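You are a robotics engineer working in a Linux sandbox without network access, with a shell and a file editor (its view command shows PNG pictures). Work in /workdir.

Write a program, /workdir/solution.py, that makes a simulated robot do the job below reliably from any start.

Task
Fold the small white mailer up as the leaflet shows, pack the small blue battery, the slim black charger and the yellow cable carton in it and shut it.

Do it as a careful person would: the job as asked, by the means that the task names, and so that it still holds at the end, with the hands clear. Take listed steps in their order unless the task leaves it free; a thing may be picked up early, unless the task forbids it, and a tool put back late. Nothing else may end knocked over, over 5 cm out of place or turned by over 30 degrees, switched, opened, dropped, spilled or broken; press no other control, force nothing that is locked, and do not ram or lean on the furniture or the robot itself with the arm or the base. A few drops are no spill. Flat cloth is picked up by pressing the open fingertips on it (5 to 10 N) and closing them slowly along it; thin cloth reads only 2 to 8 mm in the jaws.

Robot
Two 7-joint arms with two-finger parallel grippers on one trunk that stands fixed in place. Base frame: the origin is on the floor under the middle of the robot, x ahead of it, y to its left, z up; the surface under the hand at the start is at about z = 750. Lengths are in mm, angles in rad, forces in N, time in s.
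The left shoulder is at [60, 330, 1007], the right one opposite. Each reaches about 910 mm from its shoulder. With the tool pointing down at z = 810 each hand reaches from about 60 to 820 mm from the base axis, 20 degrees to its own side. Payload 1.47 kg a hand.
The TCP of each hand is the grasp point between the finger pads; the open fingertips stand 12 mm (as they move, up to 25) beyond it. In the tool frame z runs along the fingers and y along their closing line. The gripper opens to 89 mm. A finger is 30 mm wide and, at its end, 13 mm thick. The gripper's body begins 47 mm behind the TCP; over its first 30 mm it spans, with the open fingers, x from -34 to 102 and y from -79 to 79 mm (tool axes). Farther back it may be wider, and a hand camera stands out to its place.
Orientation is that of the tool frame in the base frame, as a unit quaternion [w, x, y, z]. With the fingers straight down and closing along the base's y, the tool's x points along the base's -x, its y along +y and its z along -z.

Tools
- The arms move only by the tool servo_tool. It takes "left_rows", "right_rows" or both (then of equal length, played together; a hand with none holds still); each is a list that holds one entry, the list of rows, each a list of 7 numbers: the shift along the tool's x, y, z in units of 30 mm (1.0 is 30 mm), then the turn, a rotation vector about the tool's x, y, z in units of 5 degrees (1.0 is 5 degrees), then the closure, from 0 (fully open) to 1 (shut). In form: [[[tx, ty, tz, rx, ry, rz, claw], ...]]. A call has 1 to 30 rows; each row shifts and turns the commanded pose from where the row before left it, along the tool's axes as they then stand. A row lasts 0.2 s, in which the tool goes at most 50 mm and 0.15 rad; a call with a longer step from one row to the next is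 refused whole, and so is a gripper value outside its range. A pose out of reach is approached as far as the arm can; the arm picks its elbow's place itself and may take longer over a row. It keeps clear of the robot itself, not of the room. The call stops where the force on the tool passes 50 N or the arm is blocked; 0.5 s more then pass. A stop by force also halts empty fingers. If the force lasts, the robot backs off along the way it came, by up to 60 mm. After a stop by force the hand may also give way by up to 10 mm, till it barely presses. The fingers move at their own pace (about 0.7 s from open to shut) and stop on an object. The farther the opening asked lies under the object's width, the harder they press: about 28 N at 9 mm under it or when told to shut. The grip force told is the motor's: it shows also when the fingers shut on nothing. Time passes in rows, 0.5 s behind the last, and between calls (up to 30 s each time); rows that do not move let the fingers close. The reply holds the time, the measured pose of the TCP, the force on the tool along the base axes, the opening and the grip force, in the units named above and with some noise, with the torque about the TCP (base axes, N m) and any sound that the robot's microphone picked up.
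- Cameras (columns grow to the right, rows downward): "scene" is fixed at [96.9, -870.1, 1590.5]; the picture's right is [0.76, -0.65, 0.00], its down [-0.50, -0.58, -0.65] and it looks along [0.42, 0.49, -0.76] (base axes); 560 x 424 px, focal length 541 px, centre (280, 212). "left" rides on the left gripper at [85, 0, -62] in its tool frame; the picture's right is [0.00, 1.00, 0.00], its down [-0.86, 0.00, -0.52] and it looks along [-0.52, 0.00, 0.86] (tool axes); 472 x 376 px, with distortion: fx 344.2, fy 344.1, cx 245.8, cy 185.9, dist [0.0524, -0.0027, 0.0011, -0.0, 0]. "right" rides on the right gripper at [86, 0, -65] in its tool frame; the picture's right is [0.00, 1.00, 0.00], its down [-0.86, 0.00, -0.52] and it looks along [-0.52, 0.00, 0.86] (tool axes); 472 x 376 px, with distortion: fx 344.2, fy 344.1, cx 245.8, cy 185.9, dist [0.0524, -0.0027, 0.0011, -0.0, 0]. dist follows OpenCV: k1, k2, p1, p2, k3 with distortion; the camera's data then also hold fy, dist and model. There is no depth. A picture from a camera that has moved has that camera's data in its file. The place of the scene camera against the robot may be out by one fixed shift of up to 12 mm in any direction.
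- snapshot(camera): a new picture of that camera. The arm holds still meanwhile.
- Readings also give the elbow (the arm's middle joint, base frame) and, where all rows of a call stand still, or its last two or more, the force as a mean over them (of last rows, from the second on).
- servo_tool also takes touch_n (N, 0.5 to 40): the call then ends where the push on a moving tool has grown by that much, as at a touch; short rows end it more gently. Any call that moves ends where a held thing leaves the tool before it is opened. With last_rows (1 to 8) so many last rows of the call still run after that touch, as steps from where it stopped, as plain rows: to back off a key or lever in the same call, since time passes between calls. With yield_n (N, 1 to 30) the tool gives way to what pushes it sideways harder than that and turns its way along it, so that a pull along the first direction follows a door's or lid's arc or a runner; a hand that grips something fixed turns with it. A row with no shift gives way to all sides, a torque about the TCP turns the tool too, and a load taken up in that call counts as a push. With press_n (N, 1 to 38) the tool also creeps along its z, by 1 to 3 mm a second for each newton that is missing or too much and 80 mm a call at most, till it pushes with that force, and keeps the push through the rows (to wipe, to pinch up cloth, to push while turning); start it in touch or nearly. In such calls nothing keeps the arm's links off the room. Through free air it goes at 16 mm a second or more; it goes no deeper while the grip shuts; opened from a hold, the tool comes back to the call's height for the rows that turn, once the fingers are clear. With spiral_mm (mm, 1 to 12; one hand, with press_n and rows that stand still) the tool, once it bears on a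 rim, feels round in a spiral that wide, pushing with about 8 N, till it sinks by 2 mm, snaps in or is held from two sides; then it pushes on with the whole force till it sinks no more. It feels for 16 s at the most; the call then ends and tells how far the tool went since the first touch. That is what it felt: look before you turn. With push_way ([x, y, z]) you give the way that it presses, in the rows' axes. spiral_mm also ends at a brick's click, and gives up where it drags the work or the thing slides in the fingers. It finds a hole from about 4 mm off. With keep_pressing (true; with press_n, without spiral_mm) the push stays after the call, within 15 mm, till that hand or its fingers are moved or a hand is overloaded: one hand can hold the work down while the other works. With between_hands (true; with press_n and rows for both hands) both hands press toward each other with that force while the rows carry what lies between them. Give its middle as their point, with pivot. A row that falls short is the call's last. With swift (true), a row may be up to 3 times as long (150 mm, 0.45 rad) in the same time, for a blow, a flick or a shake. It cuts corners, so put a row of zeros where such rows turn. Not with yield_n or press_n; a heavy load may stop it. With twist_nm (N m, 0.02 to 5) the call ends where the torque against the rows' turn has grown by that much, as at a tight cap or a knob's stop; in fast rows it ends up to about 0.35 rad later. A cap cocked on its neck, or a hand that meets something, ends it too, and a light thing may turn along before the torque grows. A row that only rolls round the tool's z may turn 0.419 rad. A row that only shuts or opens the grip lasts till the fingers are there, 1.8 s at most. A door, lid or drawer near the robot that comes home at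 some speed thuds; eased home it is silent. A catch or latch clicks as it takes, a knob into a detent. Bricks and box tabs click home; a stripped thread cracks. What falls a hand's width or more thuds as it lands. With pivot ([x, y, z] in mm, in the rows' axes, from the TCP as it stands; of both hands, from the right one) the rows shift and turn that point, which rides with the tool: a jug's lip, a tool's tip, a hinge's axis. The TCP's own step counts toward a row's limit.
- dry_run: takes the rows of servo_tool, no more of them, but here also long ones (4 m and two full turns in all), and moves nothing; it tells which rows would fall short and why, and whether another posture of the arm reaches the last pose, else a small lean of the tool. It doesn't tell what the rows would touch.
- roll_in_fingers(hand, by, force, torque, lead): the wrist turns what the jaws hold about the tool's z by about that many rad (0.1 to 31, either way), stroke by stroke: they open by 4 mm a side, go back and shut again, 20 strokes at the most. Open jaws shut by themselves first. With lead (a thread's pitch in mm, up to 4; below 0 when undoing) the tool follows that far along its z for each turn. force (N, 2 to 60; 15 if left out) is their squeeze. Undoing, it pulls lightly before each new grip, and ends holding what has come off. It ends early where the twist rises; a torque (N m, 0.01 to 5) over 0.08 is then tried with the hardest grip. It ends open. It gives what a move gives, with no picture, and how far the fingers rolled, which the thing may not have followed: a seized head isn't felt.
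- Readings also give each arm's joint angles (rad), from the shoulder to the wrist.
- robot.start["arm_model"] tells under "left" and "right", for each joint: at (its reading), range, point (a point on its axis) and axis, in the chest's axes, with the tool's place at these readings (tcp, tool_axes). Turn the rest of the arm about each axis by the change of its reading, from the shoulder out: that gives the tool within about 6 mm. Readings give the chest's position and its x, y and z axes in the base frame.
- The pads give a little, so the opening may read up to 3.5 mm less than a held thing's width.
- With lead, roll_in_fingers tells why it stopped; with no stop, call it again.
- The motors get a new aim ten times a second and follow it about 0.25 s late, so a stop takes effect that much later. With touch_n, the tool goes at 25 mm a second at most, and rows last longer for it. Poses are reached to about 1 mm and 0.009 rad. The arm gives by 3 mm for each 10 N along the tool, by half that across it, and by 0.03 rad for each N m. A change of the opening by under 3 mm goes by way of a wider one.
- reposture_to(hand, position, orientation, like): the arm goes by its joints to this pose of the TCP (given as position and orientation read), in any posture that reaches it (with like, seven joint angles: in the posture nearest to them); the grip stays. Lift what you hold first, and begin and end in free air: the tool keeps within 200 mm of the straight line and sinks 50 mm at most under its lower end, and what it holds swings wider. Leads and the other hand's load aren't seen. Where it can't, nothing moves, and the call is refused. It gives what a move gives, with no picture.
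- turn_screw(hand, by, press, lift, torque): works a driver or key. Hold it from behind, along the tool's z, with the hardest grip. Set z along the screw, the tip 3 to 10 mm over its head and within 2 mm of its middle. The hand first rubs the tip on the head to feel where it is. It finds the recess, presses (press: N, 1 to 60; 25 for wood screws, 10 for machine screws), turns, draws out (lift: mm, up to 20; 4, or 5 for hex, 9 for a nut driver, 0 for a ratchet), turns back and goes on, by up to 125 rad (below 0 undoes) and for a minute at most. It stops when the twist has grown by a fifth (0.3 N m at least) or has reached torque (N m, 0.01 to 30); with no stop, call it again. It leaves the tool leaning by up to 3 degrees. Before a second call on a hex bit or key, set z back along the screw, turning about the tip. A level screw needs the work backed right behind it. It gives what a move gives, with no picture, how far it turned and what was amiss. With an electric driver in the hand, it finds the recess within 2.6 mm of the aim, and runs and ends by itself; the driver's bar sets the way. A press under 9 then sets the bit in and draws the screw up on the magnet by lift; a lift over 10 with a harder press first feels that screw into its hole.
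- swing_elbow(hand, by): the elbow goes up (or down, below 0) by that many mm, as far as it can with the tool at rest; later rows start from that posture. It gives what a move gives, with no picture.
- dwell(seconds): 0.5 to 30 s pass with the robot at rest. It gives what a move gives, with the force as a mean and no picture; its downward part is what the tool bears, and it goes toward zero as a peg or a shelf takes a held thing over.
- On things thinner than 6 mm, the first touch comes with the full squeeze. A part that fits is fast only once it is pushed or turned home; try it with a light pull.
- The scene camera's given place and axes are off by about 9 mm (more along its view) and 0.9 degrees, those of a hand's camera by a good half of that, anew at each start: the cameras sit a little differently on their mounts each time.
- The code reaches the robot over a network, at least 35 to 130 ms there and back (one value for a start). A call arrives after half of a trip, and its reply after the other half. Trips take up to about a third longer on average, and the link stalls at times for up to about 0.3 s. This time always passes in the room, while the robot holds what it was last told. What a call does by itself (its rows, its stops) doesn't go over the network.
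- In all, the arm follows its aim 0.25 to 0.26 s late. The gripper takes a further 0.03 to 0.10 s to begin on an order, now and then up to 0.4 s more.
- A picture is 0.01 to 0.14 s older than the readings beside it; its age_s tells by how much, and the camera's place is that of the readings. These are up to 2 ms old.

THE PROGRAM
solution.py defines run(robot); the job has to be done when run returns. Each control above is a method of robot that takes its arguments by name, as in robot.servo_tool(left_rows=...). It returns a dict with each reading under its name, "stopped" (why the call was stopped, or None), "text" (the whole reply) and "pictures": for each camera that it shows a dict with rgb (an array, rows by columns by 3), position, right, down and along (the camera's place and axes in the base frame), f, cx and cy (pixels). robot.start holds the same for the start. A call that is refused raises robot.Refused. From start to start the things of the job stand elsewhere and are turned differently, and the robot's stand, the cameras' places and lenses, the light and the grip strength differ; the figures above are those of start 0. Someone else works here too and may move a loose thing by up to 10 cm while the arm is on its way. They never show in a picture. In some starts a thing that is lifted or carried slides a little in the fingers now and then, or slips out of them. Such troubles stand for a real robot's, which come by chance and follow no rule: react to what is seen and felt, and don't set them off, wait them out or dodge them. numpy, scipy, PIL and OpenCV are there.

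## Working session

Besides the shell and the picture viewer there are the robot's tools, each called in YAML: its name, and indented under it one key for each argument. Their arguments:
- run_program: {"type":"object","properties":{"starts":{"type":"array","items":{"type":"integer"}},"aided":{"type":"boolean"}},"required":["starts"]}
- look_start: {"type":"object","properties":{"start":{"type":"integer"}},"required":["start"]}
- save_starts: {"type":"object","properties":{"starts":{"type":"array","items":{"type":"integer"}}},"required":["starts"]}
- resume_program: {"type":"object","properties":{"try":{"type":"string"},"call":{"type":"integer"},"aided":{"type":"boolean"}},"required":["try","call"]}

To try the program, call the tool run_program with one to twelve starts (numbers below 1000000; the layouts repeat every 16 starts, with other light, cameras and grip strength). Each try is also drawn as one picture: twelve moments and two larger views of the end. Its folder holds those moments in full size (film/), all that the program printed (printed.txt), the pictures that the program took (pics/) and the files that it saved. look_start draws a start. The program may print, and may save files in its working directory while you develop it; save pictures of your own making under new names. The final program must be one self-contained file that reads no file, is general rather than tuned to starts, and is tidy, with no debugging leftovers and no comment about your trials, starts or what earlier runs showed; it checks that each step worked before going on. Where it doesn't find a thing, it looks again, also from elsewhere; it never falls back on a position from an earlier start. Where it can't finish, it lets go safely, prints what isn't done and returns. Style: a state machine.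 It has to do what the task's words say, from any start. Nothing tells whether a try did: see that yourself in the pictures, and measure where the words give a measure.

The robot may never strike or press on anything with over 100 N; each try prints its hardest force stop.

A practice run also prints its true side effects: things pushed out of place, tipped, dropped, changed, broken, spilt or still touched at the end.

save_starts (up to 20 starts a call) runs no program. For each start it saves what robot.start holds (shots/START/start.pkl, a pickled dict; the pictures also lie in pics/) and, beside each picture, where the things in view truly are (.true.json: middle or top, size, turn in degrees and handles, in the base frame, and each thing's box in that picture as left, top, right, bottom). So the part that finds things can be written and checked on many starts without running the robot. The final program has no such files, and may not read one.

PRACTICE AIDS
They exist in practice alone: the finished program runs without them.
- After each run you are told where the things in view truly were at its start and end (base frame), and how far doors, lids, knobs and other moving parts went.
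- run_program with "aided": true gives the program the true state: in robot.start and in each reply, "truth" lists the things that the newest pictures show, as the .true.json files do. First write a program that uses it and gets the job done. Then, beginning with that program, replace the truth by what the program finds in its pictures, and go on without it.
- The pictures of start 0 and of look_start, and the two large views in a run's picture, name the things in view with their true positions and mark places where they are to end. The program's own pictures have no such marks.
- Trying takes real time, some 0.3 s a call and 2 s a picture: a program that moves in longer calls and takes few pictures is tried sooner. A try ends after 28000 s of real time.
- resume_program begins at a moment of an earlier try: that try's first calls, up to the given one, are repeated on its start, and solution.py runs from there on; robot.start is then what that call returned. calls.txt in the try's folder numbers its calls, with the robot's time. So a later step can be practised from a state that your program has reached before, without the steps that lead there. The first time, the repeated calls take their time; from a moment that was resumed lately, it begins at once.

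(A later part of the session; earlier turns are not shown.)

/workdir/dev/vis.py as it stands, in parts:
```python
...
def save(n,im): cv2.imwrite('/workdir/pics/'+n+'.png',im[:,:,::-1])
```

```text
truly, at the end (base frame, mm): small white mailer left wall top middle [450.0, 166.0, 815.0], turned to 87.9 degrees (shut 90.0, open 0.0); small white mailer left outer wall middle [450.0, 170.0, 783.0], turned to 89.5 degrees (shut 90.0, open 0.0); small white mailer left lid wing middle [453.0, 158.0, 789.0], turned to 90.0 degrees (shut 90.0, open 0.0); small white mailer left inner wall middle [450.0, 163.0, 784.0], turned to 91.4 degrees (shut 90.0, open 0.0); small white mailer left front ear middle [418.0, 167.0, 784.0], turned to 89.4 degrees (shut 90.0, open 0.0); small white mailer right wall top middle [444.0, -4.0, 814.0], turned to 91.7 degrees (shut 90.0, open 0.0); small white mailer lid middle [449.0, 81.0, 812.0], turned to 93.0 degrees (shut 90.0, open 0.0); small white mailer right outer wall middle [444.0, -7.0, 783.0], turned to 89.5 degrees (shut 90.0, open 0.0); small white mailer right lid wing middle [448.0, 4.0, 789.0], turned to 90.1 degrees (shut 90.0, open 0.0); small white mailer right inner wall middle [444.0, 0.0, 784.0], turned to 87.7 degrees (shut 90.0, open 0.0); small white mailer right front ear middle [412.0, -3.0, 784.0], turned to 89.5 degrees (shut 90.0, open 0.0); small white mailer back wall middle [499.0, 79.0, 783.0], turned to 89.6 degrees (shut 90.0, open 0.0); small white mailer tuck flap middle [399.0, 83.0, 782.0], turned to 86.2 degrees (shut 90.0, open 0.0); small white mailer front wall middle [393.0, 83.0, 783.0], turned to 84.1 degrees (shut 90.0, open 0.0); mailer leaflet middle [689.0, -443.0, 883.0], turned -88.0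 degrees
truly, parts that move: small white mailer left lid wing turns from 90 (shut) to 0 (open) degrees: 0 at the start, 0 to 172 on the way, 90 at the end; small white mailer left back ear turns from 90 (shut) to 0 (open) degrees: 0 at the start, -42.5 to 172 on the way, 89.4 at the end; small white mailer left inner wall turns from 90 (shut) to 0 (open) degrees: -0 at the start, -0 to 108.6 on the way, 91.4 at the end; small white mailer left wall top turns from 90 (shut) to 0 (open) degrees: -0 at the start, -0 to 95.1 on the way, 87.9 at the end; small white mailer left outer wall turns from 90 (shut) to 0 (open) degrees: -0 at the start, -0 to 90.8 on the way, 89.5 at the end; small white mailer lid turns from 90 (shut) to 0 (open) degrees: -0 at the start, -6.5 to 93.2 on the way, 93 at the end; small white mailer back wall turns from 90 (shut) to 0 (open) degrees: -0 at the start, -0 to 153.1 on the way, 89.6 at the end; small white mailer tuck flap turns from 90 (shut) to 0 (open) degrees: -0 at the start, -0.6 to 110.4 on the way, 86.2 at the end
Trouble in "pack the cable carton": the yellow cable carton is not where it was
The mailer is folded, packed and shut.

start 235: the program ran to its end; ended at 714 s after 345 calls; force stops 0; side effects: none; picture: runs/096_start235/film.png
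truly, at the start (base frame, mm): small white mailer middle [580.0, -80.0, 751.0], turned -83.0 degrees; small blue battery middle [708.0, 208.0, 759.0], turned 17.0 degrees; small white mailer inside top [584.0, -79.0, 753.0], turned -83.0 degrees; slim black charger middle [728.0, -272.0, 758.0], turned -133.0 degrees; yellow cable carton middle [795.0, -387.0, 758.0], turned -79.0 degrees; small white mailer right front ear middle [512.0, -197.0, 751.0], turned to -0.0 degrees (shut 90.0, open 0.0); small white mailer right inner wall middle [604.0, -267.0, 751.0], turned to -0.0 degrees (shut 90.0, open 0.0); small white mailer left front ear middle [485.0, 17.0, 751.0], turned to -0.0 degrees (shut 90.0, open 0.0); small white mailer right wall top middle [599.0, -233.0, 751.0], turned to -0.0 degrees (shut 90.0, open 0.0); small white mailer left inner wall middle [555.0, 108.0, 751.0], turned to -0.0 degrees (shut 90.0, open 0.0); small white mailer left wall top middle [560.0, 74.0, 751.0], turned to -0.0 degrees (shut 90.0, open 0.0); small white mailer right outer wall middle [595.0, -199.0, 751.0], turned to -0.0 degrees (shut 90.0, open 0.0); small white mailer left outer wall middle [564.0, 39.0, 751.0], turned to -0.0 degrees (shut 90.0, open 0.0); small white mailer front wall middle [498.0, -90.0, 751.0], turned to 0.0 degrees (shut 90.0, open 0.0); small white mailer right back ear middle [674.0, -176.0, 751.0], turned to 0.0 degrees (shut 90.0, open 0.0); small white mailer left back ear middle [647.0, 37.0, 751.0], turned to 0.0 degrees (shut 90.0, open 0.0)
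truly, at the end (base frame, mm): small white mailer left wall top middle [450.0, 96.0, 815.0], turned to 89.2 degrees (shut 90.0, open 0.0); small white mailer left outer wall middle [450.0, 100.0, 783.0], turned to 89.6 degrees (shut 90.0, open 0.0); small white mailer left lid wing middle [452.0, 88.0, 789.0], turned to 90.2 degrees (shut 90.0, open 0.0); small white mailer left inner wall middle [450.0, 93.0, 784.0], turned to 90.2 degrees (shut 90.0, open 0.0); small white mailer left front ear middle [418.0, 97.0, 783.0], turned to 89.4 degrees (shut 90.0, open 0.0); small white mailer right wall top middle [447.0, -74.0, 814.0], turned to 94.0 degrees (shut 90.0, open 0.0); small white mailer lid middle [450.0, 11.0, 812.0], turned to 92.4 degrees (shut 90.0, open 0.0); small white mailer right outer wall middle [447.0, -77.0, 783.0], turned to 89.6 degrees (shut 90.0, open 0.0); small white mailer right lid wing middle [450.0, -66.0, 789.0], turned to 90.5 degrees (shut 90.0, open 0.0); small white mailer right front ear middle [416.0, -73.0, 783.0], turned to 89.4 degrees (shut 90.0, open 0.0); small white mailer right inner wall middle [447.0, -70.0, 783.0], turned to 85.3 degrees (shut 90.0, open 0.0); small white mailer back wall middle [500.0, 11.0, 783.0], turned to 90.3 degrees (shut 90.0, open 0.0); small white mailer tuck flap middle [400.0, 12.0, 782.0], turned to 87.0 degrees (shut 90.0, open 0.0); small white mailer front wall middle [394.0, 12.0, 783.0], turned to 84.8 degrees (shut 90.0, open 0.0)
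truly, parts that move: small white mailer right front ear turns from 90 (shut) to 0 (open) degrees: -0 at the start, -0.3 to 172 on the way, 89.4 at the end; small white mailer right inner wall turns from 90 (shut) to 0 (open) degrees: -0 at the start, -0.1 to 109 on the way, 85.3 at the end; small white mailer left front ear turns from 90 (shut) to 0 (open) degrees: -0 at the start, -0 to 172 on the way, 89.4 at the end; small white mailer right wall top turns from 90 (shut) to 0 (open) degrees: -0 at the start, -1.1 to 94.1 on the way, 94 at the end; small white mailer left inner wall turns from 90 (shut) to 0 (open) degrees: -0 at the start, -0 to 105.9 on the way, 90.2 at the end; small white mailer left wall top turns from 90 (shut) to 0 (open) degrees: -0 at the start, -0 to 92.5 on the way, 89.2 at the end; small white mailer right outer wall turns from 90 (shut) to 0 (open) degrees: -0 at the start, -0 to 90.8 on the way, 89.6 at the end; small white mailer left outer wall turns from 90 (shut) to 0 (open) degrees: -0 at the start, -0 to 90.7 on the way, 89.6 at the end
The mailer is folded, packed and shut.

start 246: the program ran to its end; ended at 675 s after 333 calls; force stops 0; side effects: none; picture: runs/096_start246/film.png
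truly, at the start (base frame, mm): small white mailer middle [571.0, 96.0, 751.0], turned -50.0 degrees; small blue battery middle [681.0, 348.0, 759.0], turned 177.0 degrees; small white mailer inside top [574.0, 98.0, 753.0], turned -50.0 degrees; slim black charger middle [795.0, -64.0, 758.0], turned -29.0 degrees; yellow cable carton middle [789.0, -208.0, 758.0], turned -32.0 degrees; small white mailer right front ear middle [578.0, -39.0, 751.0], turned to -0.0 degrees (shut 90.0, open 0.0); small white mailer front wall middle [508.0, 42.0, 751.0], turned to 0.0 degrees (shut 90.0, open 0.0); small white mailer right outer wall middle [649.0, 4.0, 751.0], turned to -0.0 degrees (shut 90.0, open 0.0); small white mailer left front ear middle [439.0, 125.0, 751.0], turned to -0.0 degrees (shut 90.0, open 0.0); small white mailer left inner wall middle [449.0, 240.0, 751.0], turned to -0.0 degrees (shut 90.0, open 0.0); small white mailer right wall top middle [671.0, -22.0, 751.0], turned to -0.0 degrees (shut 90.0, open 0.0); small white mailer left wall top middle [471.0, 214.0, 751.0], turned to -0.0 degrees (shut 90.0, open 0.0); small white mailer right inner wall middle [693.0, -48.0, 751.0], turned to -0.0 degrees (shut 90.0, open 0.0); small white mailer left outer wall middle [493.0, 187.0, 751.0], turned to -0.0 degrees (shut 90.0, open 0.0); small white mailer left back ear middle [564.0, 230.0, 751.0], turned to 0.0 degrees (shut 90.0, open 0.0); small white mailer right back ear middle [703.0, 66.0, 751.0], turned to 0.0 degrees (shut 90.0, open 0.0)
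truly, at the end (base frame, mm): small white mailer left wall top middle [447.0, 156.0, 815.0], turned to 89.6 degrees (shut 90.0, open 0.0); small white mailer left outer wall middle [447.0, 159.0, 783.0], turned to 89.5 degrees (shut 90.0, open 0.0); small white mailer left lid wing middle [449.0, 147.0, 789.0], turned to 90.3 degrees (shut 90.0, open 0.0); small white mailer left inner wall middle [446.0, 152.0, 784.0], turned to 89.8 degrees (shut 90.0, open 0.0); small white mailer left front ear middle [414.0, 156.0, 784.0], turned to 89.4 degrees (shut 90.0, open 0.0); small white mailer right wall top middle [443.0, -15.0, 814.0], turned to 91.7 degrees (shut 90.0, open 0.0); small white mailer lid middle [446.0, 70.0, 812.0], turned to 92.7 degrees (shut 90.0, open 0.0); small white mailer right outer wall middle [443.0, -18.0, 783.0], turned to 89.5 degrees (shut 90.0, open 0.0); small white mailer right lid wing middle [446.0, -6.0, 789.0], turned to 90.7 degrees (shut 90.0, open 0.0); small white mailer right front ear middle [411.0, -14.0, 784.0], turned to 89.5 degrees (shut 90.0, open 0.0); small white mailer right inner wall middle [443.0, -11.0, 784.0], turned to 87.7 degrees (shut 90.0, open 0.0); small white mailer back wall middle [496.0, 69.0, 783.0], turned to 89.9 degrees (shut 90.0, open 0.0); small white mailer tuck flap middle [396.0, 72.0, 782.0], turned to 86.6 degrees (shut 90.0, open 0.0); small white mailer front wall middle [390.0, 72.0, 783.0], turned to 84.1 degrees (shut 90.0, open 0.0)
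truly, parts that move: small white mailer right front ear turns from 90 (shut) to 0 (open) degrees: -0 at the start, -29.2 to 172 on the way, 89.5 at the end; small white mailer front wall turns from 90 (shut) to 0 (open) degrees: 0 at the start, 0 to 147.7 on the way, 84.1 at the end; small white mailer right outer wall turns from 90 (shut) to 0 (open) degrees: -0 at the start, -0 to 90.6 on the way, 89.5 at the end; small white mailer left front ear turns from 90 (shut) to 0 (open) degrees: -0 at the start, -29.2 to 172 on the way, 89.4 at the end; small white mailer left inner wall turns from 90 (shut) to 0 (open) degrees: -0 at the start, -0 to 101.6 on the way, 89.8 at the end; small white mailer right wall top turns from 90 (shut) to 0 (open) degrees: -0 at the start, -1.1 to 96.5 on the way, 91.7 at the end; small white mailer left wall top turns from 90 (shut) to 0 (open) degrees: -0 at the start, -0 to 96.5 on the way, 89.6 at the end; small white mailer right inner wall turns from 90 (shut) to 0 (open) degrees: -0 at the start, -0 to 101.4 on the way, 87.7 at the end
The mailer is folded, packed and shut.
```

```bash
cd /workdir; ls runs/096_start223 runs/096_start223/pics | head -60; cat runs/096_start223/printed.txt; cat runs/096_start223/calls.txt | head -60
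```

```text
runs/096_start223:
calls.txt
film
film.png
pics
printed.txt
solution.py

runs/096_start223/pics:
000_left.json
000_left.png
000_right.json
000_right.png
000_scene.json
000_scene.png
003_left.json
003_left.png
004_right.json
004_right.png
009_left.json
009_left.png
010_right.json
010_right.png
014_left.json
014_left.png
022_left.json
022_left.png
034_left.json
034_left.png
035_right.json
035_right.png
040_left.json
040_left.png
041_right.json
041_right.png
045_left.json
045_left.png
053_left.json
053_left.png
065_left.json
065_left.png
066_right.json
066_right.png
070_left.json
070_left.png
071_right.json
071_right.png
075_left.json
075_left.png
082_left.json
082_left.png
093_left.json
093_left.png
094_right.json
094_right.png
098_left.json
098_left.png
099_right.json
099_right.png
103_left.json
Trouble in "fold the front wall": the mailer is not where it was
Trouble in "fold the front wall": the mailer is not where it was
Trouble in "fold the front wall": the mailer is not where it was
Trouble in "fold the front wall": the mailer is not where it was
Trouble in "fold the front wall": the mailer is not where it was
Trouble in "fold the front wall": the mailer is not where it was
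Trouble in "fold the front wall": the mailer is not where it was
Trouble in "fold the front wall": the mailer is not where it was
Not done: fold the front wall, break the back crease, carry the blank, fold the back wall, fold the right ears, fold the left ears, fold the left side, fold the right side, pack the charger, pack the cable carton, pack the battery, fold the left wing, fold the right wing, fold the flap, shut the lid
1 1.5 s reposture_to
2 3.3 s reposture_to
3 3.4 s snapshot
4 3.4 s snapshot
5 9.8 s reposture_to
6 16.2 s reposture_to
7 16.2 s snapshot
8 16.3 s snapshot
9 32.0 s servo_tool
10 35.6 s servo_tool
11 35.7 s snapshot
12 37.6 s servo_tool
13 38.4 s servo_tool
14 40.8 s servo_tool
15 42.4 s servo_tool
16 43.5 s servo_tool
17 43.6 s snapshot
18 45.6 s servo_tool
19 47.6 s servo_tool
20 49.0 s servo_tool
21 50.8 s servo_tool
22 53.0 s servo_tool
23 58.0 s reposture_to
24 59.4 s servo_tool
25 64.0 s reposture_to
26 64.1 s snapshot
27 64.2 s snapshot
28 70.5 s reposture_to
29 76.9 s reposture_to
30 77.0 s snapshot
31 77.0 s snapshot
32 85.4 s servo_tool
33 89.1 s servo_tool
34 89.1 s snapshot
35 91.0 s servo_tool
36 91.8 s servo_tool
37 94.1 s servo_tool
38 95.7 s servo_tool
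39 96.6 s servo_tool
40 96.7 s snapshot
41 98.6 s servo_tool
42 100.6 s servo_tool
43 102.0 s servo_tool
44 104.0 s servo_tool
45 106.2 s servo_tool
46 111.2 s reposture_to
47 112.7 s servo_tool
48 117.3 s reposture_to
49 117.3 s snapshot
50 117.4 s snapshot
51 123.7 s reposture_to
52 130.1 s reposture_to
53 130.2 s snapshot
54 130.2 s snapshot
55 138.2 s servo_tool
56 141.8 s servo_tool
57 141.9 s snapshot
58 143.6 s servo_tool
59 144.4 s servo_tool
60 147.0 s servo_tool
```

```bash
cd /workdir; wc -l dev/a_base.py dev/b_eyes.py dev/c_job.py; cat dev/b_eyes.py
```

```text
   476 dev/a_base.py
   334 dev/b_eyes.py
  1122 dev/c_job.py
  1932 total

# ---------------------------------------------------------------- the mailer and the things

CARD = 2.8
CREASE = 51.6      # of the front and the back wall, from the middle of the floor
WALL = 62.7
LID = 99.6
RIM = 66.          # height of the folded side walls
SIDE_WALL = 84.8   # their middle

Panel = namedtuple('Panel', 'parent hinge axis outline')


def mailer_panels():
    """The panels as they lie in the flat blank, parents first."""
    def symmetric(half):
        return half + [(-x, y) for x, y in reversed(half)]

    panels = {
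        'floor': Panel(None, (0, 0), X, symmetric([(88.2, -CREASE), (88.2, CREASE)])),
        'front': Panel('floor', (0, -CREASE), -X,
                       symmetric([(84.7, -CREASE), (84.7, -114.4), (10.5, -114.4), (7.4, -107), (0.5, -104)])),
        'back': Panel('floor', (0, CREASE), X, symmetric([(84.7, CREASE), (84.7, 114.4)])),
        'lid': Panel('back', (0, 114.4), X, symmetric([(77.3, 114.4), (77.3, 214)])),
        'flap': Panel('lid', (0, 214), X, symmetric([(72, 214), (72, 250), (69, 260), (62, 266.5), (52, 269)]))}
    ear = [(84.7, 54.3), (130, 54.3), (132.5, 57), (132.5, 95.5), (107.5, 110.3), (84.7, 111.3)]
    wing = [(77.3, 116.5), (88, 118), (100, 124), (112, 134), (122, 146), (130.5, 159), (130.5, 186.5), (77.3, 205)]
    for hand, side in SIDE.items():
        for name, parent, outline in (
                ('outer', 'floor', [(88.2, -52), (151.3, -52), (151.3, 52), (88.2, 52)]),
                ('top', hand + ' outer', [(151.3, -48.5), (158.1, -48.5), (158.1, 48.5), (151.3, 48.5)]),
                ('inner', hand + ' top', [(158.1, -48.2), (217.7, -45.3), (217.7, 45.3), (158.1, 48.2)]),
                ('front ear', 'front', [(x, -y) for x, y in ear]),
                ('back ear', 'back', ear),
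                ('wing', 'lid', wing)):
            panels[f'{hand} {name}'] = Panel(parent, (side * outline[0][0], 0), -side * Y,
                                             [(side * x, y) for x, y in outline])
    return panels


PANELS = mailer_panels()


def folded(angles):
    """Each panel's outline and normal with the creases at these angles."""
    tipped = rot(-X, angles.get('tipped', 0.))   # the lid's weight can tip the floor up about its back crease
    placed, faces = {None: (tipped, CREASE * (Y - tipped @ Y))}, {}
    for name, panel in PANELS.items():
        R, shift = placed[panel.parent]
        turn, hinge = rot(panel.axis, angles.get(name, 0.)), vec(*panel.hinge, CARD / 2)
        R, shift = placed[name] = R @ turn, R @ (hinge - turn @ hinge) + shift
        faces[name] = np.array([vec(*point, CARD / 2) for point in panel.outline]) @ R.T + shift, R[:, 2]
    return faces


Thing = namedtuple('Thing', 'name colour width length height label')   # label: the width of the print on its top
BATTERY = Thing('small blue battery', 'blue', 55., 71., 19., 42.)
CHARGER = Thing('slim black charger', 'black', 36., 56., 16., 10.)
CARTON = Thing('yellow cable carton', 'yellow', 40., 75., 16., 12.)


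# ---------------------------------------------------------------- sight

def paleness(colours):
    """About 1 for card, and 0.5 for the table."""
    return colours[..., 2] / colours[..., 1]


class View:
    """A hand camera's picture.  `mount` corrects the camera's given place: a shift and a turn in its own axes."""

    def __init__(self, hand, picture, mount):
        self.hand, self.picture, self.mount = hand, picture, mount
        self.axes = np.array([picture['right'], picture['down'], picture['along']], float).T
        self.rgb = cv2.GaussianBlur(np.asarray(picture['rgb'], np.float32), (0, 0), 0.7) + 2
        red, green, _ = cv2.split(self.rgb)
        self.pale = paleness(self.rgb)
        wood = (self.pale < 0.62) & (green > 30)
        self.level = float(np.median(green[wood])) if wood.sum() > 2000 else 0.6 * float(np.median(green))
        lit = ramp(green / self.level, 0.45, 0.65)
        self.card = ramp(self.pale, 0.66, 0.78) * ramp(self.pale, 1.35, 1.2) * lit
        self.table = ramp(self.pale, 0.72, 0.6) * ramp(green / self.level, 0.3, 0.45) * ramp(red / green, 0.95, 1.05)

    def is_table(self, colours):
        return (paleness(colours) < 0.68) & (colours[..., 0] > colours[..., 1]) & (colours[..., 1] > 0.2 * self.level)

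    @property
    def eye(self):
        return vec(*self.picture['position']) + self.axes @ self.mount[:3]

    def project(self, points):
        picture = self.picture
        seen = (points - self.eye) @ (self.axes @ expm(self.mount[3:] / 400))
        depth = np.maximum(seen[..., 2], 1.)
        x, y = np.clip(seen[..., 0] / depth, -3, 3), np.clip(seen[..., 1] / depth, -3, 3)
        k1, k2, p1, p2, k3 = picture.get('dist', (0, 0, 0, 0, 0))
        r2 = x * x + y * y
        near = np.minimum(r2, 1.)
        gain = 1 + near * (k1 + near * (k2 + near * k3))
        x, y = x * gain + 2 * p1 * x * y + p2 * (r2 + 2 * x * x), y * gain + p1 * (r2 + 2 * y * y) + 2 * p2 * x * y
        return np.stack([picture['cx'] + picture['f'] * x, picture['cy'] + picture.get('fy', picture['f']) * y], -1)

    @staticmethod
    def sample(image, pixels):
        """The image at a two-dimensional array of pixels; 0 outside of it."""
        return cv2.remap(np.asarray(image, np.float32), pixels.astype(np.float32), None, cv2.INTER_LINEAR)

    def plan(self, image, middle, cells, cell, height=0.):
        """The image laid on the table: a square map whose rows run along the base's x."""
        steps = np.arange(-cells, cells + 1) * cell
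        x, y = np.meshgrid(middle[0] + steps, middle[1] + steps, indexing='ij')
        return self.sample(image, self.project(np.stack([x, y, np.full_like(x, TABLE + height)], -1)))

    def on_table(self, points):
        """The places on the table that the points hide."""
        eye = self.eye
        return eye + (points - eye) * (eye[2] - TABLE) / np.maximum(eye[2] - points[..., 2:], 20)

    def mask(self, outlines):
        mask = np.zeros(self.pale.shape, np.uint8)
        for outline in outlines:
            cv2.fillPoly(mask, [np.round(8 * self.project(outline)).astype(np.int32)], 1, shift=3)
        return mask

    def smoothed(self, image, how, place, length):
        """The image without its dark (how: closing) or bright (opening) details under this length at a place."""
        size = 1 + 2 * round(length / 2 * self.picture['f'] / norm(vec(*place[:2], TABLE) - self.eye))
        return cv2.morphologyEx(np.asarray(image, np.float32), how, np.ones((size, size)))

    def colour(self, name, place, packed):
        """How much each pixel looks like one of the things, as it lies on the table or in the mailer."""
        red, green, blue = cv2.split(self.rgb)
        blueness = (blue - red) / self.level
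        if name == 'blue':
            return ramp(blueness, 0.2, 0.35)
        if name == 'black':
            shade, grey = green / self.smoothed(green, cv2.MORPH_CLOSE, place, 55), ramp(self.pale, 0.72, 0.9)
            dark = grey * ramp(shade, 0.7, 0.5) if packed else \
                np.maximum(grey * ramp(green / self.level, 1.3, 1.1), ramp(shade, 0.5, 0.35))
            return dark * ramp(blueness, 0.45, 0.3)
        yellowish = ramp(self.pale, 0.66, 0.56)
        if packed:
            return yellowish
        wood = self.pale < 0.66
        chroma = np.where(wood, green - blue, np.median((green - blue)[wood]) if wood.any() else 1.)
        around = self.smoothed(self.smoothed(chroma, cv2.MORPH_CLOSE, place, 10), cv2.MORPH_OPEN, place, 55)
        return yellowish * ramp(chroma / (around + 1), 1.1, 1.3)


def search(views, images, outlines, middle, span, yaws, cell, ring):
    """Lays a thing's silhouette on the table at all places and yaws, and returns the best score and place.

    `images(view)` gives the evidence for lying inside the silhouette and in a ring around it.
    """
    reach = max(np.abs(outline[:, :2]).max() for outline in outlines)
    half, cells = int((1.5 * reach + 40 + ring) / cell), int(span / cell)
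    maps = [[view.plan(image, middle, half + cells, cell) for image in images(view)] for view in views]
    disc = cv2.getStructuringElement(cv2.MORPH_ELLIPSE, (2 * round(ring / cell) + 1,) * 2)
    best = (-math.inf, None)
    for yaw in yaws:
        frame, scores = Frame(*middle[:2], yaw), 0.
        for view, (within, around) in zip(views, maps):
            inside = np.zeros((2 * half + 1,) * 2, np.uint8)
            for outline in outlines:
                points = (view.on_table(frame.world(outline)) - frame.origin)[:, 1::-1] / cell + half
                cv2.fillPoly(inside, [np.round(8 * points).astype(np.int32)], 1, shift=3)
            for image, shape in ((within, inside), (around, cv2.dilate(inside, disc) - inside)):
                weights = shape.astype(np.float32) / max(1, int(shape.sum()))
                scores = scores + cv2.matchTemplate(image, weights, cv2.TM_CCORR) / (2 * len(views))
        index = np.unravel_index(scores.argmax(), scores.shape)
        if scores[index] > best[0]:
            best = float(scores[index]), Frame(*(vec(*middle[:2]) + (vec(*index) - cells) * cell), yaw)
    return best


class Eyes:
    """Finds the mailer and the things with the hand cameras, which it first calibrates on the flat blank."""

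    # The creases whose angles are fitted too, and how far these may be off.
    SHAKY = {'front': 6., 'back': 10., 'lid': 8., 'tipped': 10.}

    def __init__(self, robot):
        self.robot = robot
        self.mount = {hand: np.zeros(6) for hand in HANDS}

    def view(self, hand, reply=None):
        reply = reply or self.robot.snapshot(camera=hand)
        BOT.note(reply); BOT.calls += 'clock' not in reply #D
        return View(hand, reply['pictures'][hand], self.mount[hand])

    @staticmethod
    def rim(view, frame, faces, spacing=6.):
        """Points along the outermost edges of the panels as the camera sees them, and which way these run."""
        eye, points, along = frame.local(view.eye), [], []
        for outline, normal in faces.values():
            runs = np.roll(outline, -1, 0) - outline
            sight = np.cross(runs, outline - eye)
            faces_out = np.sign((sight * (outline - outline.mean(0))).sum(1) * (sight @ normal))
            for start, run in zip(outline + np.outer(faces_out, normal) * CARD / 2, runs):
                count = max(1, int(norm(run) / spacing + 1e-6))
                points.append(start + (np.arange(count)[:, None] + 0.5) / count * run)
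                along.append(np.tile(run / norm(run), (count, 1)))
        return frame.world(np.vstack(points)), np.vstack(along) @ frame.axes.T

    def edges(self, view, frame, faces, reach):
        """Looks across the expected silhouette for the step from card to table.

        Returns which points of the rim found it, their outward normals and the step's pixels, and
        how many points could have found it.
        """
        points, along = self.rim(view, frame, faces)
        pixels = view.project(points)
        tangent = view.project(points + along) - pixels
        tangent /= np.linalg.norm(tangent, axis=1, keepdims=True) + 1e-9
        normal = tangent[:, ::-1] * (1, -1)
        mask = view.mask(frame.world(outline + way * CARD / 2 * up)
                         for outline, up in faces.values() for way in (-1, 1))
        across = vec(-4, -2.5, 2.5, 4)[:, None]
        covered = view.sample(mask, pixels[:, None] + normal[:, None] * across).reshape(-1, 2, 2).mean(2)
        normal *= np.where(covered[:, :1] > covered[:, 1:], 1, -1)
        size = vec(*mask.shape[::-1])
        chosen = np.flatnonzero((covered.max(1) > 0.9) & (covered.min(1) < 0.1)
                                & (abs(pixels - size / 2) < size / 2 - 6).all(1))
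        if not len(chosen):
            return chosen, normal[:0], pixels[:0], 0
        pixels, normal, tangent = pixels[chosen], normal[chosen], tangent[chosen]
        offsets = np.arange(-reach - 5, reach + 5.1, 0.5)
        line = pixels[:, None] + normal[:, None] * offsets[:, None]
        colours = sum(view.sample(view.rgb, line + k * tangent[:, None]) for k in (-2, -1, 0, 1, 2)) / 5 + 0.1
        bands = cv2.blur(colours, (5, 1))
        inside, outside = bands[:, 4:-16], bands[:, 16:-4]
        step = (paleness(inside) - paleness(outside)) * (paleness(inside) > 0.62) * view.is_table(outside) \
            * (inside[..., 1] > 0.35 * view.level)
        contrast = (inside - outside) / np.linalg.norm(inside - outside + 1e-3, axis=2, keepdims=True)
        slope = ((colours[:, 8:-12] - colours[:, 12:-8]) * contrast).sum(2) \
            * (step > np.maximum(0.13, 0.7 * step.max(1, keepdims=True)))
        peak = np.clip(slope.argmax(1), 1, slope.shape[1] - 2)
        before, at, after = (slope[np.arange(len(peak)), peak + k] for k in (-1, 0, 1))
        found = (at > 0) & (at >= before) & (at >= after)
        offset = offsets[peak + 10] + 0.25 * (after - before) / np.maximum(2 * at - before - after, 1e-6)
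        visible = view.is_table(bands[:, [len(offsets) // 2 - 8, len(offsets) // 2 + 8]]).any(1)
        self.expected = chosen[visible] #D
        return chosen[found], normal[found], (pixels + normal * offset[:, None])[found], int((visible | found).sum())

    def fit(self, views, frame, angles, calibrate=False, firm=False):
        """Moves the model's silhouette onto the one seen.  Returns the place, the angles and the matching share."""
        shaky = [name for name in self.SHAKY if angles.get('back' if name == 'lid' else name)]
        hands = sorted({view.hand for view in views}) if calibrate else []
        values = np.r_[frame, 0., [angles.get(name, 0.) for name in shaky], np.ravel([self.mount[h] for h in hands])]
        prior = np.r_[values[:4 + len(shaky)], np.zeros(6 * len(hands))]
        slack = 0.05 if firm else 0.3 if angles.get('left outer') else 1.   # a folded side steadies the walls
        spread = np.r_[8, 8, 4, 0.4, [slack * self.SHAKY[name] for name in shaky],
                       [3, 3, 9, 2.5, 2.5, 2.5] * len(hands)]

        def model(values):
            for hand, mount in zip(hands, values[4 + len(shaky):].reshape(-1, 6)):
                self.mount[hand][:] = mount
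            bent = {**angles, **dict(zip(shaky, values[4:]))}
            return Frame(*values[:3]), folded(bent), bent

        def misses(values, seen):
            place, faces, _ = model(values)
            return np.concatenate([((view.project(self.rim(view, place, faces)[0][chosen]) - pixels) * normal).sum(1)
                                   for view, (chosen, normal, pixels, _) in zip(views, seen)]) + values[3]

        for reach in (20, 12, 7, 4, 3):
            seen = [self.edges(view, *model(values)[:2], reach) for view in views]
            miss = misses(values, seen)
            if len(miss) < 15:
                return frame, angles, 0.
            slope = np.array([(misses(values + 0.1 * change, seen) - miss) / 0.1 for change in np.eye(len(values))]).T
            update = np.zeros(len(values))
            for scale in (reach, reach / 2, reach / 4, reach / 4):
                weight = 0.5 / (1 + ((miss + slope @ update) / scale) ** 2)
                update = np.linalg.solve(slope.T @ (slope * weight[:, None]) + np.diag(spread ** -2.),
                                         (prior - values) / spread ** 2 - slope.T @ (weight * miss))
            values = values + update
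        miss = misses(values, seen)
        self.last = dict(seen=seen, miss=miss, grow=values[3]) #D
        place, _, bent = model(values)
        return place, bent, (abs(miss) < 1.8).sum() / max(40, sum(count for *_, count in seen))

    def find_mailer(self, views, angles, near=None):
        """Like `fit`, after a search around `near` or all over the table."""
        def images(view):
            return view.card - 2 * view.table, view.table - 0.2 * view.card

        outlines = [outline for outline, _ in folded(angles).values()]
        yaws = near.yaw + np.arange(-48, 49, 4) if near else np.arange(0, 360, 6)
        place = search(views, images, outlines, near or (500, 30), 150 if near else 340, yaws, 8., 24)[1]
        place = search(views, images, outlines, place, 30, place.yaw + np.arange(-6, 7, 2), 3., 15)[1]
        return self.fit(views, place, angles)

    @staticmethod
    def stands_out(view, frame, angles, changes):
        """The share of card in the place that the mailer would take up besides, if some creases stood otherwise."""
        expected, unfolded = (view.mask(frame.world(outline) for outline, _ in folded(creases).values())
                              for creases in (angles, {**angles, **changes}))
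        place = unfolded > cv2.dilate(expected, np.ones((11, 11)))
        around = cv2.dilate(np.uint8(place), np.ones((51, 51))) > cv2.dilate(expected | unfolded, np.ones((25, 25)))
        sheen = min(0.74, np.percentile(view.pale[around], 30)) if around.any() else 0.   # pales the table in places
        card = (view.card * (view.pale > sheen + 0.1))[place].sum()
        log('   stands out', list(changes)[0], place.sum(), card.round(), np.maximum(view.card, view.table)[place].sum().round(), round(float(sheen), 2)) #D
        return card / (np.maximum(view.card, view.table)[place].sum() + 60)

    @staticmethod
    def table_edge(views, before):
        """The x of the table's front edge: a step from floor to table that all views place alike."""
        total = 0.
        for view in views:
            table, top, known = (view.plan(image, (330, 0), 100, 2.) for image in
                                 (view.table, np.maximum(view.table, view.card), np.ones_like(view.table)))
            total = total + (table[4:] * (1 - top[:-4]) * (known[:-4] > 0.99)).mean(1)
        x = 134. + 2 * np.arange(len(total))
        total = np.convolve(total, np.ones(3), 'same') * (x < before)
        return x[total.argmax()] if total.max() > 0.4 else None

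    @staticmethod
    def find_thing(views, thing, near, span, packed=False):
        """The score and the place of a thing; its width lies along the place's yaw."""
        def images(view):
            colour = view.colour(thing.colour, near, packed)
            whole = view.smoothed(colour, cv2.MORPH_CLOSE, near, thing.label)
            bare = ramp(view.pale, 0.86, 0.74) if span > 100 else 1   # a wide search keeps to the bare table
            ground = (1 - colour) * bare
            return 2 * whole - 1, 2 * ground - 1

        top = np.array([(x * thing.width / 2, y * thing.length / 2, thing.height)
                        for x, y in ((-1, -1), (1, -1), (1, 1), (-1, 1))])
        low = top - Z * (5 if thing.name == CARTON.name else thing.height)   # its sides are as dark as the table
        outlines = [top] + [np.array([top[i - 1], top[i], low[i], low[i - 1]]) for i in range(4)]
        place = search(views, images, outlines, near, span, range(0, 180, 12), 3., 9)[1]
        return search(views, images, outlines, place, 12, place.yaw + np.arange(-9, 9.1, 1.5), 1., 7)
```

```bash
cd /workdir; sed -n 1,330p dev/c_job.py
```

```text
# ---------------------------------------------------------------- the job

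# Fingers astride the front wall: on which half, where along it and how low, the camera's azimuth,
# and how far the hand leans outwards and forwards.
Stance = namedtuple('Stance', 'side u z camera out tilt')
# How the flat blank is tackled: the hand that lifts and on which half, the azimuth that the other
# hand leans to, the lifting hand's camera azimuth and lean forwards and outwards, and its camera's
# azimuth for the pinch.
Plan = namedtuple('Plan', 'worker side azimuth lift pinch')
LIFTS = (90, 18, 0), (90, 18, 15), (270, 18, 0), (270, 6, 0), (270, 6, 15)
Hold = namedtuple('Hold', 'hand stance anchor')

SQUARE = -90.                        # the mailer's yaw with the lid away from the robot
OVER_LID = 245.
ON_FLOOR, ON_BACK_WALL = (-8., 24.), (-45., 84.)   # where the holding hand presses
FROM_BESIDE = viewing((55, -45, 30), grip(175, 0, 62), 320)
SIDE_VIEW_ERROR = 1.8                # from there the mailer seems that much further off than it is


def jaws(stance, width, up=0., v=0., rows=1):
    tilt = rot(X, stance.tilt)
    point = vec(0, -CREASE, up) + tilt @ vec(stance.u, v, stance.z)
    return mirrored(tip_at(point, tilt @ grip(stance.camera, 0, stance.out), width, rows), stance.side)


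def holding(spot, azimuth, z):
    """Shut fingers that lean away from the other hand, with their lowest edge over a spot."""
    return corner((*spot, z), grip(azimuth, azimuth, 25), -Z)


def on_front_wall(lift, angle, radius):
    """Shut fingers against the outside of the front wall."""
    def wall(radius):
        hinge = vec(np.interp(angle, (21, 90), (24, 50)), -CREASE, CARD / 2)
        return hinge + rot(X, -angle) @ vec(0, -radius, -CARD / 2)

    camera, forwards, outwards = lift
    R = rot(Y, outwards) @ grip(camera, 270, forwards)
    point = wall(radius) if angle > 72 else wall(WALL) + R[:, 2] * min(WALL - radius, wall(WALL)[2] - 12)
    return corner(point, R, Y)


def behind_panel(R, hinge, azimuth, back, radius, clear=0.):
    """Shut fingers against the outside of an upright panel that points from `hinge` towards `azimuth`."""
    normal = flat(azimuth + 90 * back)
    half = TIP[0] * abs(R[:, 0] @ normal) + TIP[1] * abs(R[:, 1] @ normal)
    return tip_at(vec(*hinge) + radius * flat(azimuth) + (CARD / 2 + half + clear) * normal, R)


def from_the_side(azimuth, lean=69., roll=0.):
    """A nearly level hand with its camera up."""
    return grip(180 + azimuth + roll, azimuth, lean)


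def behind_front_ear(angle, out=0., clear=0.):
    R = from_the_side(np.interp(angle, (60, 140), (20, -3)), 65, np.interp(angle, (60, 140), (0, -14)))
    hinge = 84.7 + out, -CREASE - np.interp(angle, (160, 174), (0, 2.5)), 26
    return behind_panel(R, hinge, angle, -1, np.interp(angle, (110, 160), (32, 24)), clear)


def behind_back_ear(angle, out=0., clear=0.):
    R, give = from_the_side(np.interp(angle, (30, 90), (-22, -10))), np.interp(angle, (110, 150, 174), (0, 7, 12))
    hinge = 84.7 + out, CREASE + give, np.interp(angle, (30, 90), (30, 26))
    return behind_panel(R, hinge, -angle, 1, np.interp(angle, (50, 90), (38, 33)), clear)


def behind_wing(angle, out=0., clear=0.):
    R = from_the_side(np.interp(angle, (30, 90), (-22, -10)))
    v = np.interp(angle, (0, 70, 110, 150, 174), (56, 50, 54, 62, 68))
    return behind_panel(R, (77.3 + out, v, 100), -angle, 1, 36, clear)


def over_side(u, z, lean, width=0., rows=1, camera=None):
    """Fingers across a side wall, with the edge of the inner pad at u and z."""
    R = grip(camera or np.interp(lean, (8, 24), (270, 252)), 0, lean)
    return tip_at(vec(u, -12, z) + R[:, 1] * math.copysign(width / 2, R[0, 1]), R, width, rows)


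def on_lid(lid, flap, along, outside=0.):
    """A point of the lid (along < 0) or of the flap, counted from their crease."""
    return vec(0, 55, 64) + rot(X, lid) @ (LID * Z) + rot(X, lid + flap * (along > 0)) @ vec(0, outside, along)


def clenched(ways):
    return [way._replace(claw=1.) for way in ways]


def descent(way):
    """Two poses on the way down to a thing: one higher than the lid, and one from which the camera sees it well."""
    near = drawn_back(way, 130)._replace(claw=min(way.claw, claw_for(70)))
    return moved(near, 0, 0, OVER_LID + 15 - near.p[2]), near


def gap(one, other):
    """The free space between two arms, each given by its elbow, its last two joints and its tool."""
    one, other = (np.linspace(arm[:2], arm[1:3], 6).reshape(-1, 3) for arm in (one, other))
    return np.linalg.norm(one[:, None] - other, axis=2).min() - 115


def top_rated(options, count):
    """Those options which begin with the highest ratings."""
    return sorted(options, key=lambda option: -option[0])[:count]


def tightness(*margins):
    return sum(max(0, 40 - margin) ** 2 for margin in margins)


def distances(points, cuboid):
    """How far some points lie from a cuboid, which is given by a frame and two corners."""
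    frame, low, high = cuboid
    return np.linalg.norm(frame.local(points) - np.clip(frame.local(points), low, high), axis=1)


def on_edge(thing):
    """The shapes that a thing has when it stands on its long edge and on its end."""
    return [thing._replace(width=thing.height, length=length, height=height)
            for length, height in itertools.permutations((thing.length, thing.width))]


def open_mailer(frame):
    """The cuboids around the box, the wings and the lid."""
    return [(frame, (-90, -60, 0), (90, 60, RIM)), (frame, (-132, 45, 0), (132, 90, 160)),
            (frame, (-78, 45, 0), (78, 95, 222))]


def clearance(p, R, width, obstacles):
    """How far a hand, taken as a cluster of balls, keeps from some cuboids."""
    finger = (width / 2 + 3, 10, 12), (width / 2 + 16, -28, 13), (62, -60, 17), (62, -85, 16)
    balls = np.array([(0, side * y, z, radius) for side in (-1, 1) for y, z, radius in finger]
                     + [(0, 0, -85, 42), (-38, 0, -105, 22), (0, 0, -150, 48), (0, 0, -215, 48)]
                     + [(85, 0, -68, 21), (65, 0, -112, 18)])
    return min((distances(p + balls[:, :3] @ R.T, cuboid) - balls[:, 3]).min() for cuboid in obstacles)


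class Job:
    """The steps of the job.  Each raises Trouble if it did not work, and can then be begun again."""

    def __init__(self, robot):
        self.robot = robot
        self.hands = Hands(robot)
        self.eyes = Eyes(robot)
        self.angles = {}     # the creases as they are believed to stand
        self.edge = None     # the x of the table's front edge
        self.home = None     # the place near that edge where the mailer is worked on
        self.held = None     # the hand on the front wall
        self.loose = {}      # where the things lie that are not packed yet
        self.packed = {}     # where the others lie in the mailer
        self.fence = {}      # the y up to which the table beside a thing is sure to be free
        self.handled = None  # the last thing that the fingers went for; it may have fallen
        self.missed = BASE   # the last place where a close look did not show a thing
        self.lost = False    # whether the mailer has to be searched for
        self.surveyed = False   # whether that has just been done

    # ------------------------------------------------------------ small moves

    def own(self, hand, *ways, **options):
        """Plays ways that are written for the right hand."""
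        return self.hands.move(hand, *(mirrored(way, SIDE[hand]) for way in ways), **options)

    def travel(self, ways):
        self.hands.travel({hand: [mirrored(way, SIDE[hand]) for way in path] for hand, path in ways.items()})

    def within(self, frame, way):
        """A way that is given in another frame."""
        own = self.hands.frame
        return way._replace(p=own.local(frame.world(way.p)), R=own.axes.T @ frame.axes @ way.R)

    def ease(self, hand, frame, way):
        return self.hands.arm[hand].ease(frame.world(way.p), frame.axes @ way.R)

    def land(self, hand, way, force, above=8., below=8.):
        """Comes down until the fingers touch, which they should do at `way`, and presses."""
        self.hands.move(hand, moved(way, 0, 0, above))
        if not self.hands.move(hand, moved(way, 0, 0, -below), step=2, touch_n=2.5):
            raise Trouble('there was nothing under the fingers')
        self.hands.press(hand, force)

    def rise(self, hand):
        """Opens a hand a little and takes it up, higher than the lid."""
        hands = self.hands
        if hands.tip(hand)[2] < OVER_LID - 20:
            way = hands.unloaded(hand, rows=4)
            if hands.width(hand) > 1:
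                way = way._replace(claw=claw_for(min(hands.width(hand) + 16, FULL_OPENING)))
            hands.move(hand, way)
            back = drawn_back(slow(way, 1), 70)
            hands.travel({hand: [back, moved(back, 0, 0, max(0., OVER_LID - back.p[2]))]})

    def withdraw(self):
        """Lets go of the mailer and takes both hands up."""
        self.release()
        for hand in HANDS:
            self.rise(hand)

    # ------------------------------------------------------------ looking

    def look(self, hand):
        """Finds the mailer anew near where it was.  Returns the picture, and how far it has moved in mm."""
        view, before = self.eyes.view(hand), self.hands.frame
        place, angles, share = self.eyes.fit([view], before, self.angles)
        if share < 0.8:   # a wall that is hard to see may have been taken for another edge
            firm = self.eyes.fit([view], before, self.angles, firm=True)
            place, angles, share = firm if firm[2] > share else (place, angles, share)
        self.hands.seen(place, angles, share, before); self.hands.keep('look', [view], frame=tuple(before), angles=self.angles, held=bool(self.held)) #D
        certain, self.surveyed = self.held or self.surveyed, False
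        if share < (0.4 if certain else 0.7):
            self.lost = True
            raise Trouble('the mailer is not where it was')
        shift = before.local(place.origin)
        if self.held:   # the fingers tell the rest better than the camera does
            if abs(shift[1]) > 10 or abs(wrap(place.yaw - before.yaw)) > 8:
                raise Trouble('the mailer has slid in the fingers')
            along = (shift[0] + SIDE[hand] * SIDE_VIEW_ERROR) * X
            place = Frame(*before.world(along)[:2], before.yaw)
            self.held = self.held._replace(anchor=self.held.anchor - along)
        self.hands.frame = place
        if not self.angles.get('left outer'):   # after that the walls stand firm
            self.angles = angles
        return view, norm(shift) + 1.5 * abs(wrap(place.yaw - before.yaw))

    def views_from(self, poses):
        """Pictures from poses in the base frame."""
        self.hands.travel({hand: [self.within(BASE, way)] for hand, way in poses.items()})
        return [self.eyes.view(hand) for hand in poses]

    def survey(self):
        """Looks over the table from above, finds the mailer and the table's edge, and calibrates the cameras."""
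        first = self.edge is None
        views = [self.eyes.view(hand, self.robot.start) for hand in HANDS] if first else []
        for count, (x, y, z, camera, lean) in enumerate(
                ((360, 130, 400, 180, 20), (480, 220, 330, 120, 0), (520, 110, 380, 180, 18), (400, 250, 400, 150, 0))):
            views += self.views_from({
                hand: tip_at((x, -side * y, z), grip(180 + side * (180 - camera), 0, lean), FULL_OPENING)
                for hand, side in SIDE.items()})
            if not count:
                continue
            near = None if first or count == 3 else self.hands.frame
            place, angles, share = self.eyes.find_mailer(views[-4:], self.angles, near)
            if first:
                place, angles, share = self.eyes.fit(views, place, angles, calibrate=True)
                self.edge = self.eyes.table_edge(views, place.x - 80)
            self.hands.keep('survey', views, frame=tuple(place), angles=self.angles) #D
            self.hands.seen(place, angles, share, place); log('edge', self.edge, {h: np.round(m, 1).tolist() for h, m in self.eyes.mount.items()}) #D
            if share > 0.68 and self.edge:
                self.hands.frame, self.angles, self.lost, self.surveyed = place, angles, False, True
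                x = max(self.edge + 70, 350.)
                y = np.clip(place.y - 20, np.interp(x, (400, 460), (-45, 25)), 90)
                self.home = self.home or Frame(x, y, SQUARE)
                return
            views = views[-2:]
        self.edge = None if first else self.edge
        raise Trouble('the mailer is not to be seen')

    # ------------------------------------------------------------ holding the front wall

    def pinch(self, hand, stance):
        more = np.interp(self.angles['front'], (55, 72), (12, 0))   # for a wall that leans further out
        astride = [jaws(stance, 42 + 2 * more, z - stance.z, -8 - more) for z in (100, 76, 52 - more)]
        closing = ((42, -8), (30, -7), (20, -6), (12, -4), (6, -1.5), (0, 0), (0, 0), (0, 0), (0, 0))
        self.hands.move(hand, *astride[:2])
        if self.hands.move(hand, astride[2], step=5, touch_n=5):
            raise Trouble('the fingers met the top of the front wall')
        self.hands.move(hand, *(jaws(stance, width, 0, v) for width, v in closing))
        self.held = Hold(hand, stance, vec(self.hands.tip(hand)[0], -CREASE - stance.z * sind(stance.tilt), 0))
        self.angles['front'] = 90. - stance.tilt
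        self.hands.say('pinched', [hand], fw=90 - stance.tilt) #D
        self.check_hold()

    def check_hold(self):
        if not 1.2 < self.hands.width(self.held.hand) < 6:
            raise Trouble('the front wall is not in the fingers')

    def follow(self):
        """Moves the mailer's frame along with the fingers that hold it."""
        frame = self.hands.frame
        x, y, _ = frame.world(self.hands.tip(self.held.hand) - self.held.anchor)
        self.hands.frame = Frame(x, y, frame.yaw)

    def shift_to(self, place):
        """The holding hand lifts the front wall a little and takes the mailer to a place."""
        hands, hand = self.hands, self.held.hand
        way = hands.unloaded(hand, 8 * Z, rows=2)
        hands.move(hand, way, self.within(place, way), self.within(place, moved(way, 0, 0, -8)), step=30, turn=0.06)
        hands.frame = place
        self.check_hold()

    def release(self):
        if not self.held:
            return
        self.follow()
        (hand, stance, _), self.held = self.held, None
        up = self.hands.tip(hand)[2] - stance.z + 1
        opening = ((8, -2), (16, -5), (28, -7), (42, -8), (42, -8))
        self.hands.move(hand, jaws(stance, 0, up, rows=2), *(jaws(stance, width, up, v) for width, v in opening),
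                        jaws(stance, 42, 100 - stance.z, -8))
        self.angles['front'] = 86. if self.angles.get('left outer') else 76.
        self.hands.say('released', [hand]) #D

    def hold(self, hand, low=False, swing=False):
        """The hand clamps the front wall, brings the mailer before the other hand and holds it down.

        A `low` hold reaches to the floor and has its camera outwards, clear of a hand over the side wall.
        With `swing` the other hand needs room to swing a panel round.  Returns that hand's picture.
        """
        hands, worker = self.hands, OTHER[hand]
        stance = Stance(SIDE[hand], 50, 8.5, 0, 7, 4) if low else Stance(SIDE[hand], 40, 30, 180, 0, 5)
        inward, outward = FROM_BESIDE, viewing((50, -20, 20), grip(350, 0, 7), 320)
        if not self.held or self.held[:2] != (hand, stance):
            self.release()
            self.travel({worker: self.by_way_of_side(worker, FROM_BESIDE),
                         hand: self.by_way_of_side(hand, outward if low else inward)})
            self.look(hand)
            self.pinch(hand, stance)
        place, frame = self.home, hands.frame
        if worker == RIGHT and swing:   # the further from the table's edge, the more may stand on the right
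            place = place._replace(y=place.y + max(0., place.x - self.edge - 110))
        if norm(place.origin - frame.origin) > 15 or frame.x < 370 or abs(wrap(place.yaw - frame.yaw)) > 6:
            self.shift_to(place)
        hands.press(hand, 14)
        self.follow()
        self.travel({worker: [inward]})
        hands.say('held') #D
        return self.look(worker)[0]

    def by_way_of_side(self, hand, way):
        """A path that does any large roll beside the mailer."""
        up = mirrored(self.hands.risen(hand, 150), SIDE[hand])
```

```bash
cd /workdir; python3 - <<'E'
from PIL import Image
names=['003_left','004_right','009_left','010_right','014_left','022_left']
im=Image.new('RGB',(472*3,376*2))
for i,n in enumerate(names):
    im.paste(Image.open(f'runs/096_start223/pics/{n}.png'),((i%3)*472,(i//3)*376))
im.save('pics/a.png')
E
```

```text
(no output)
```

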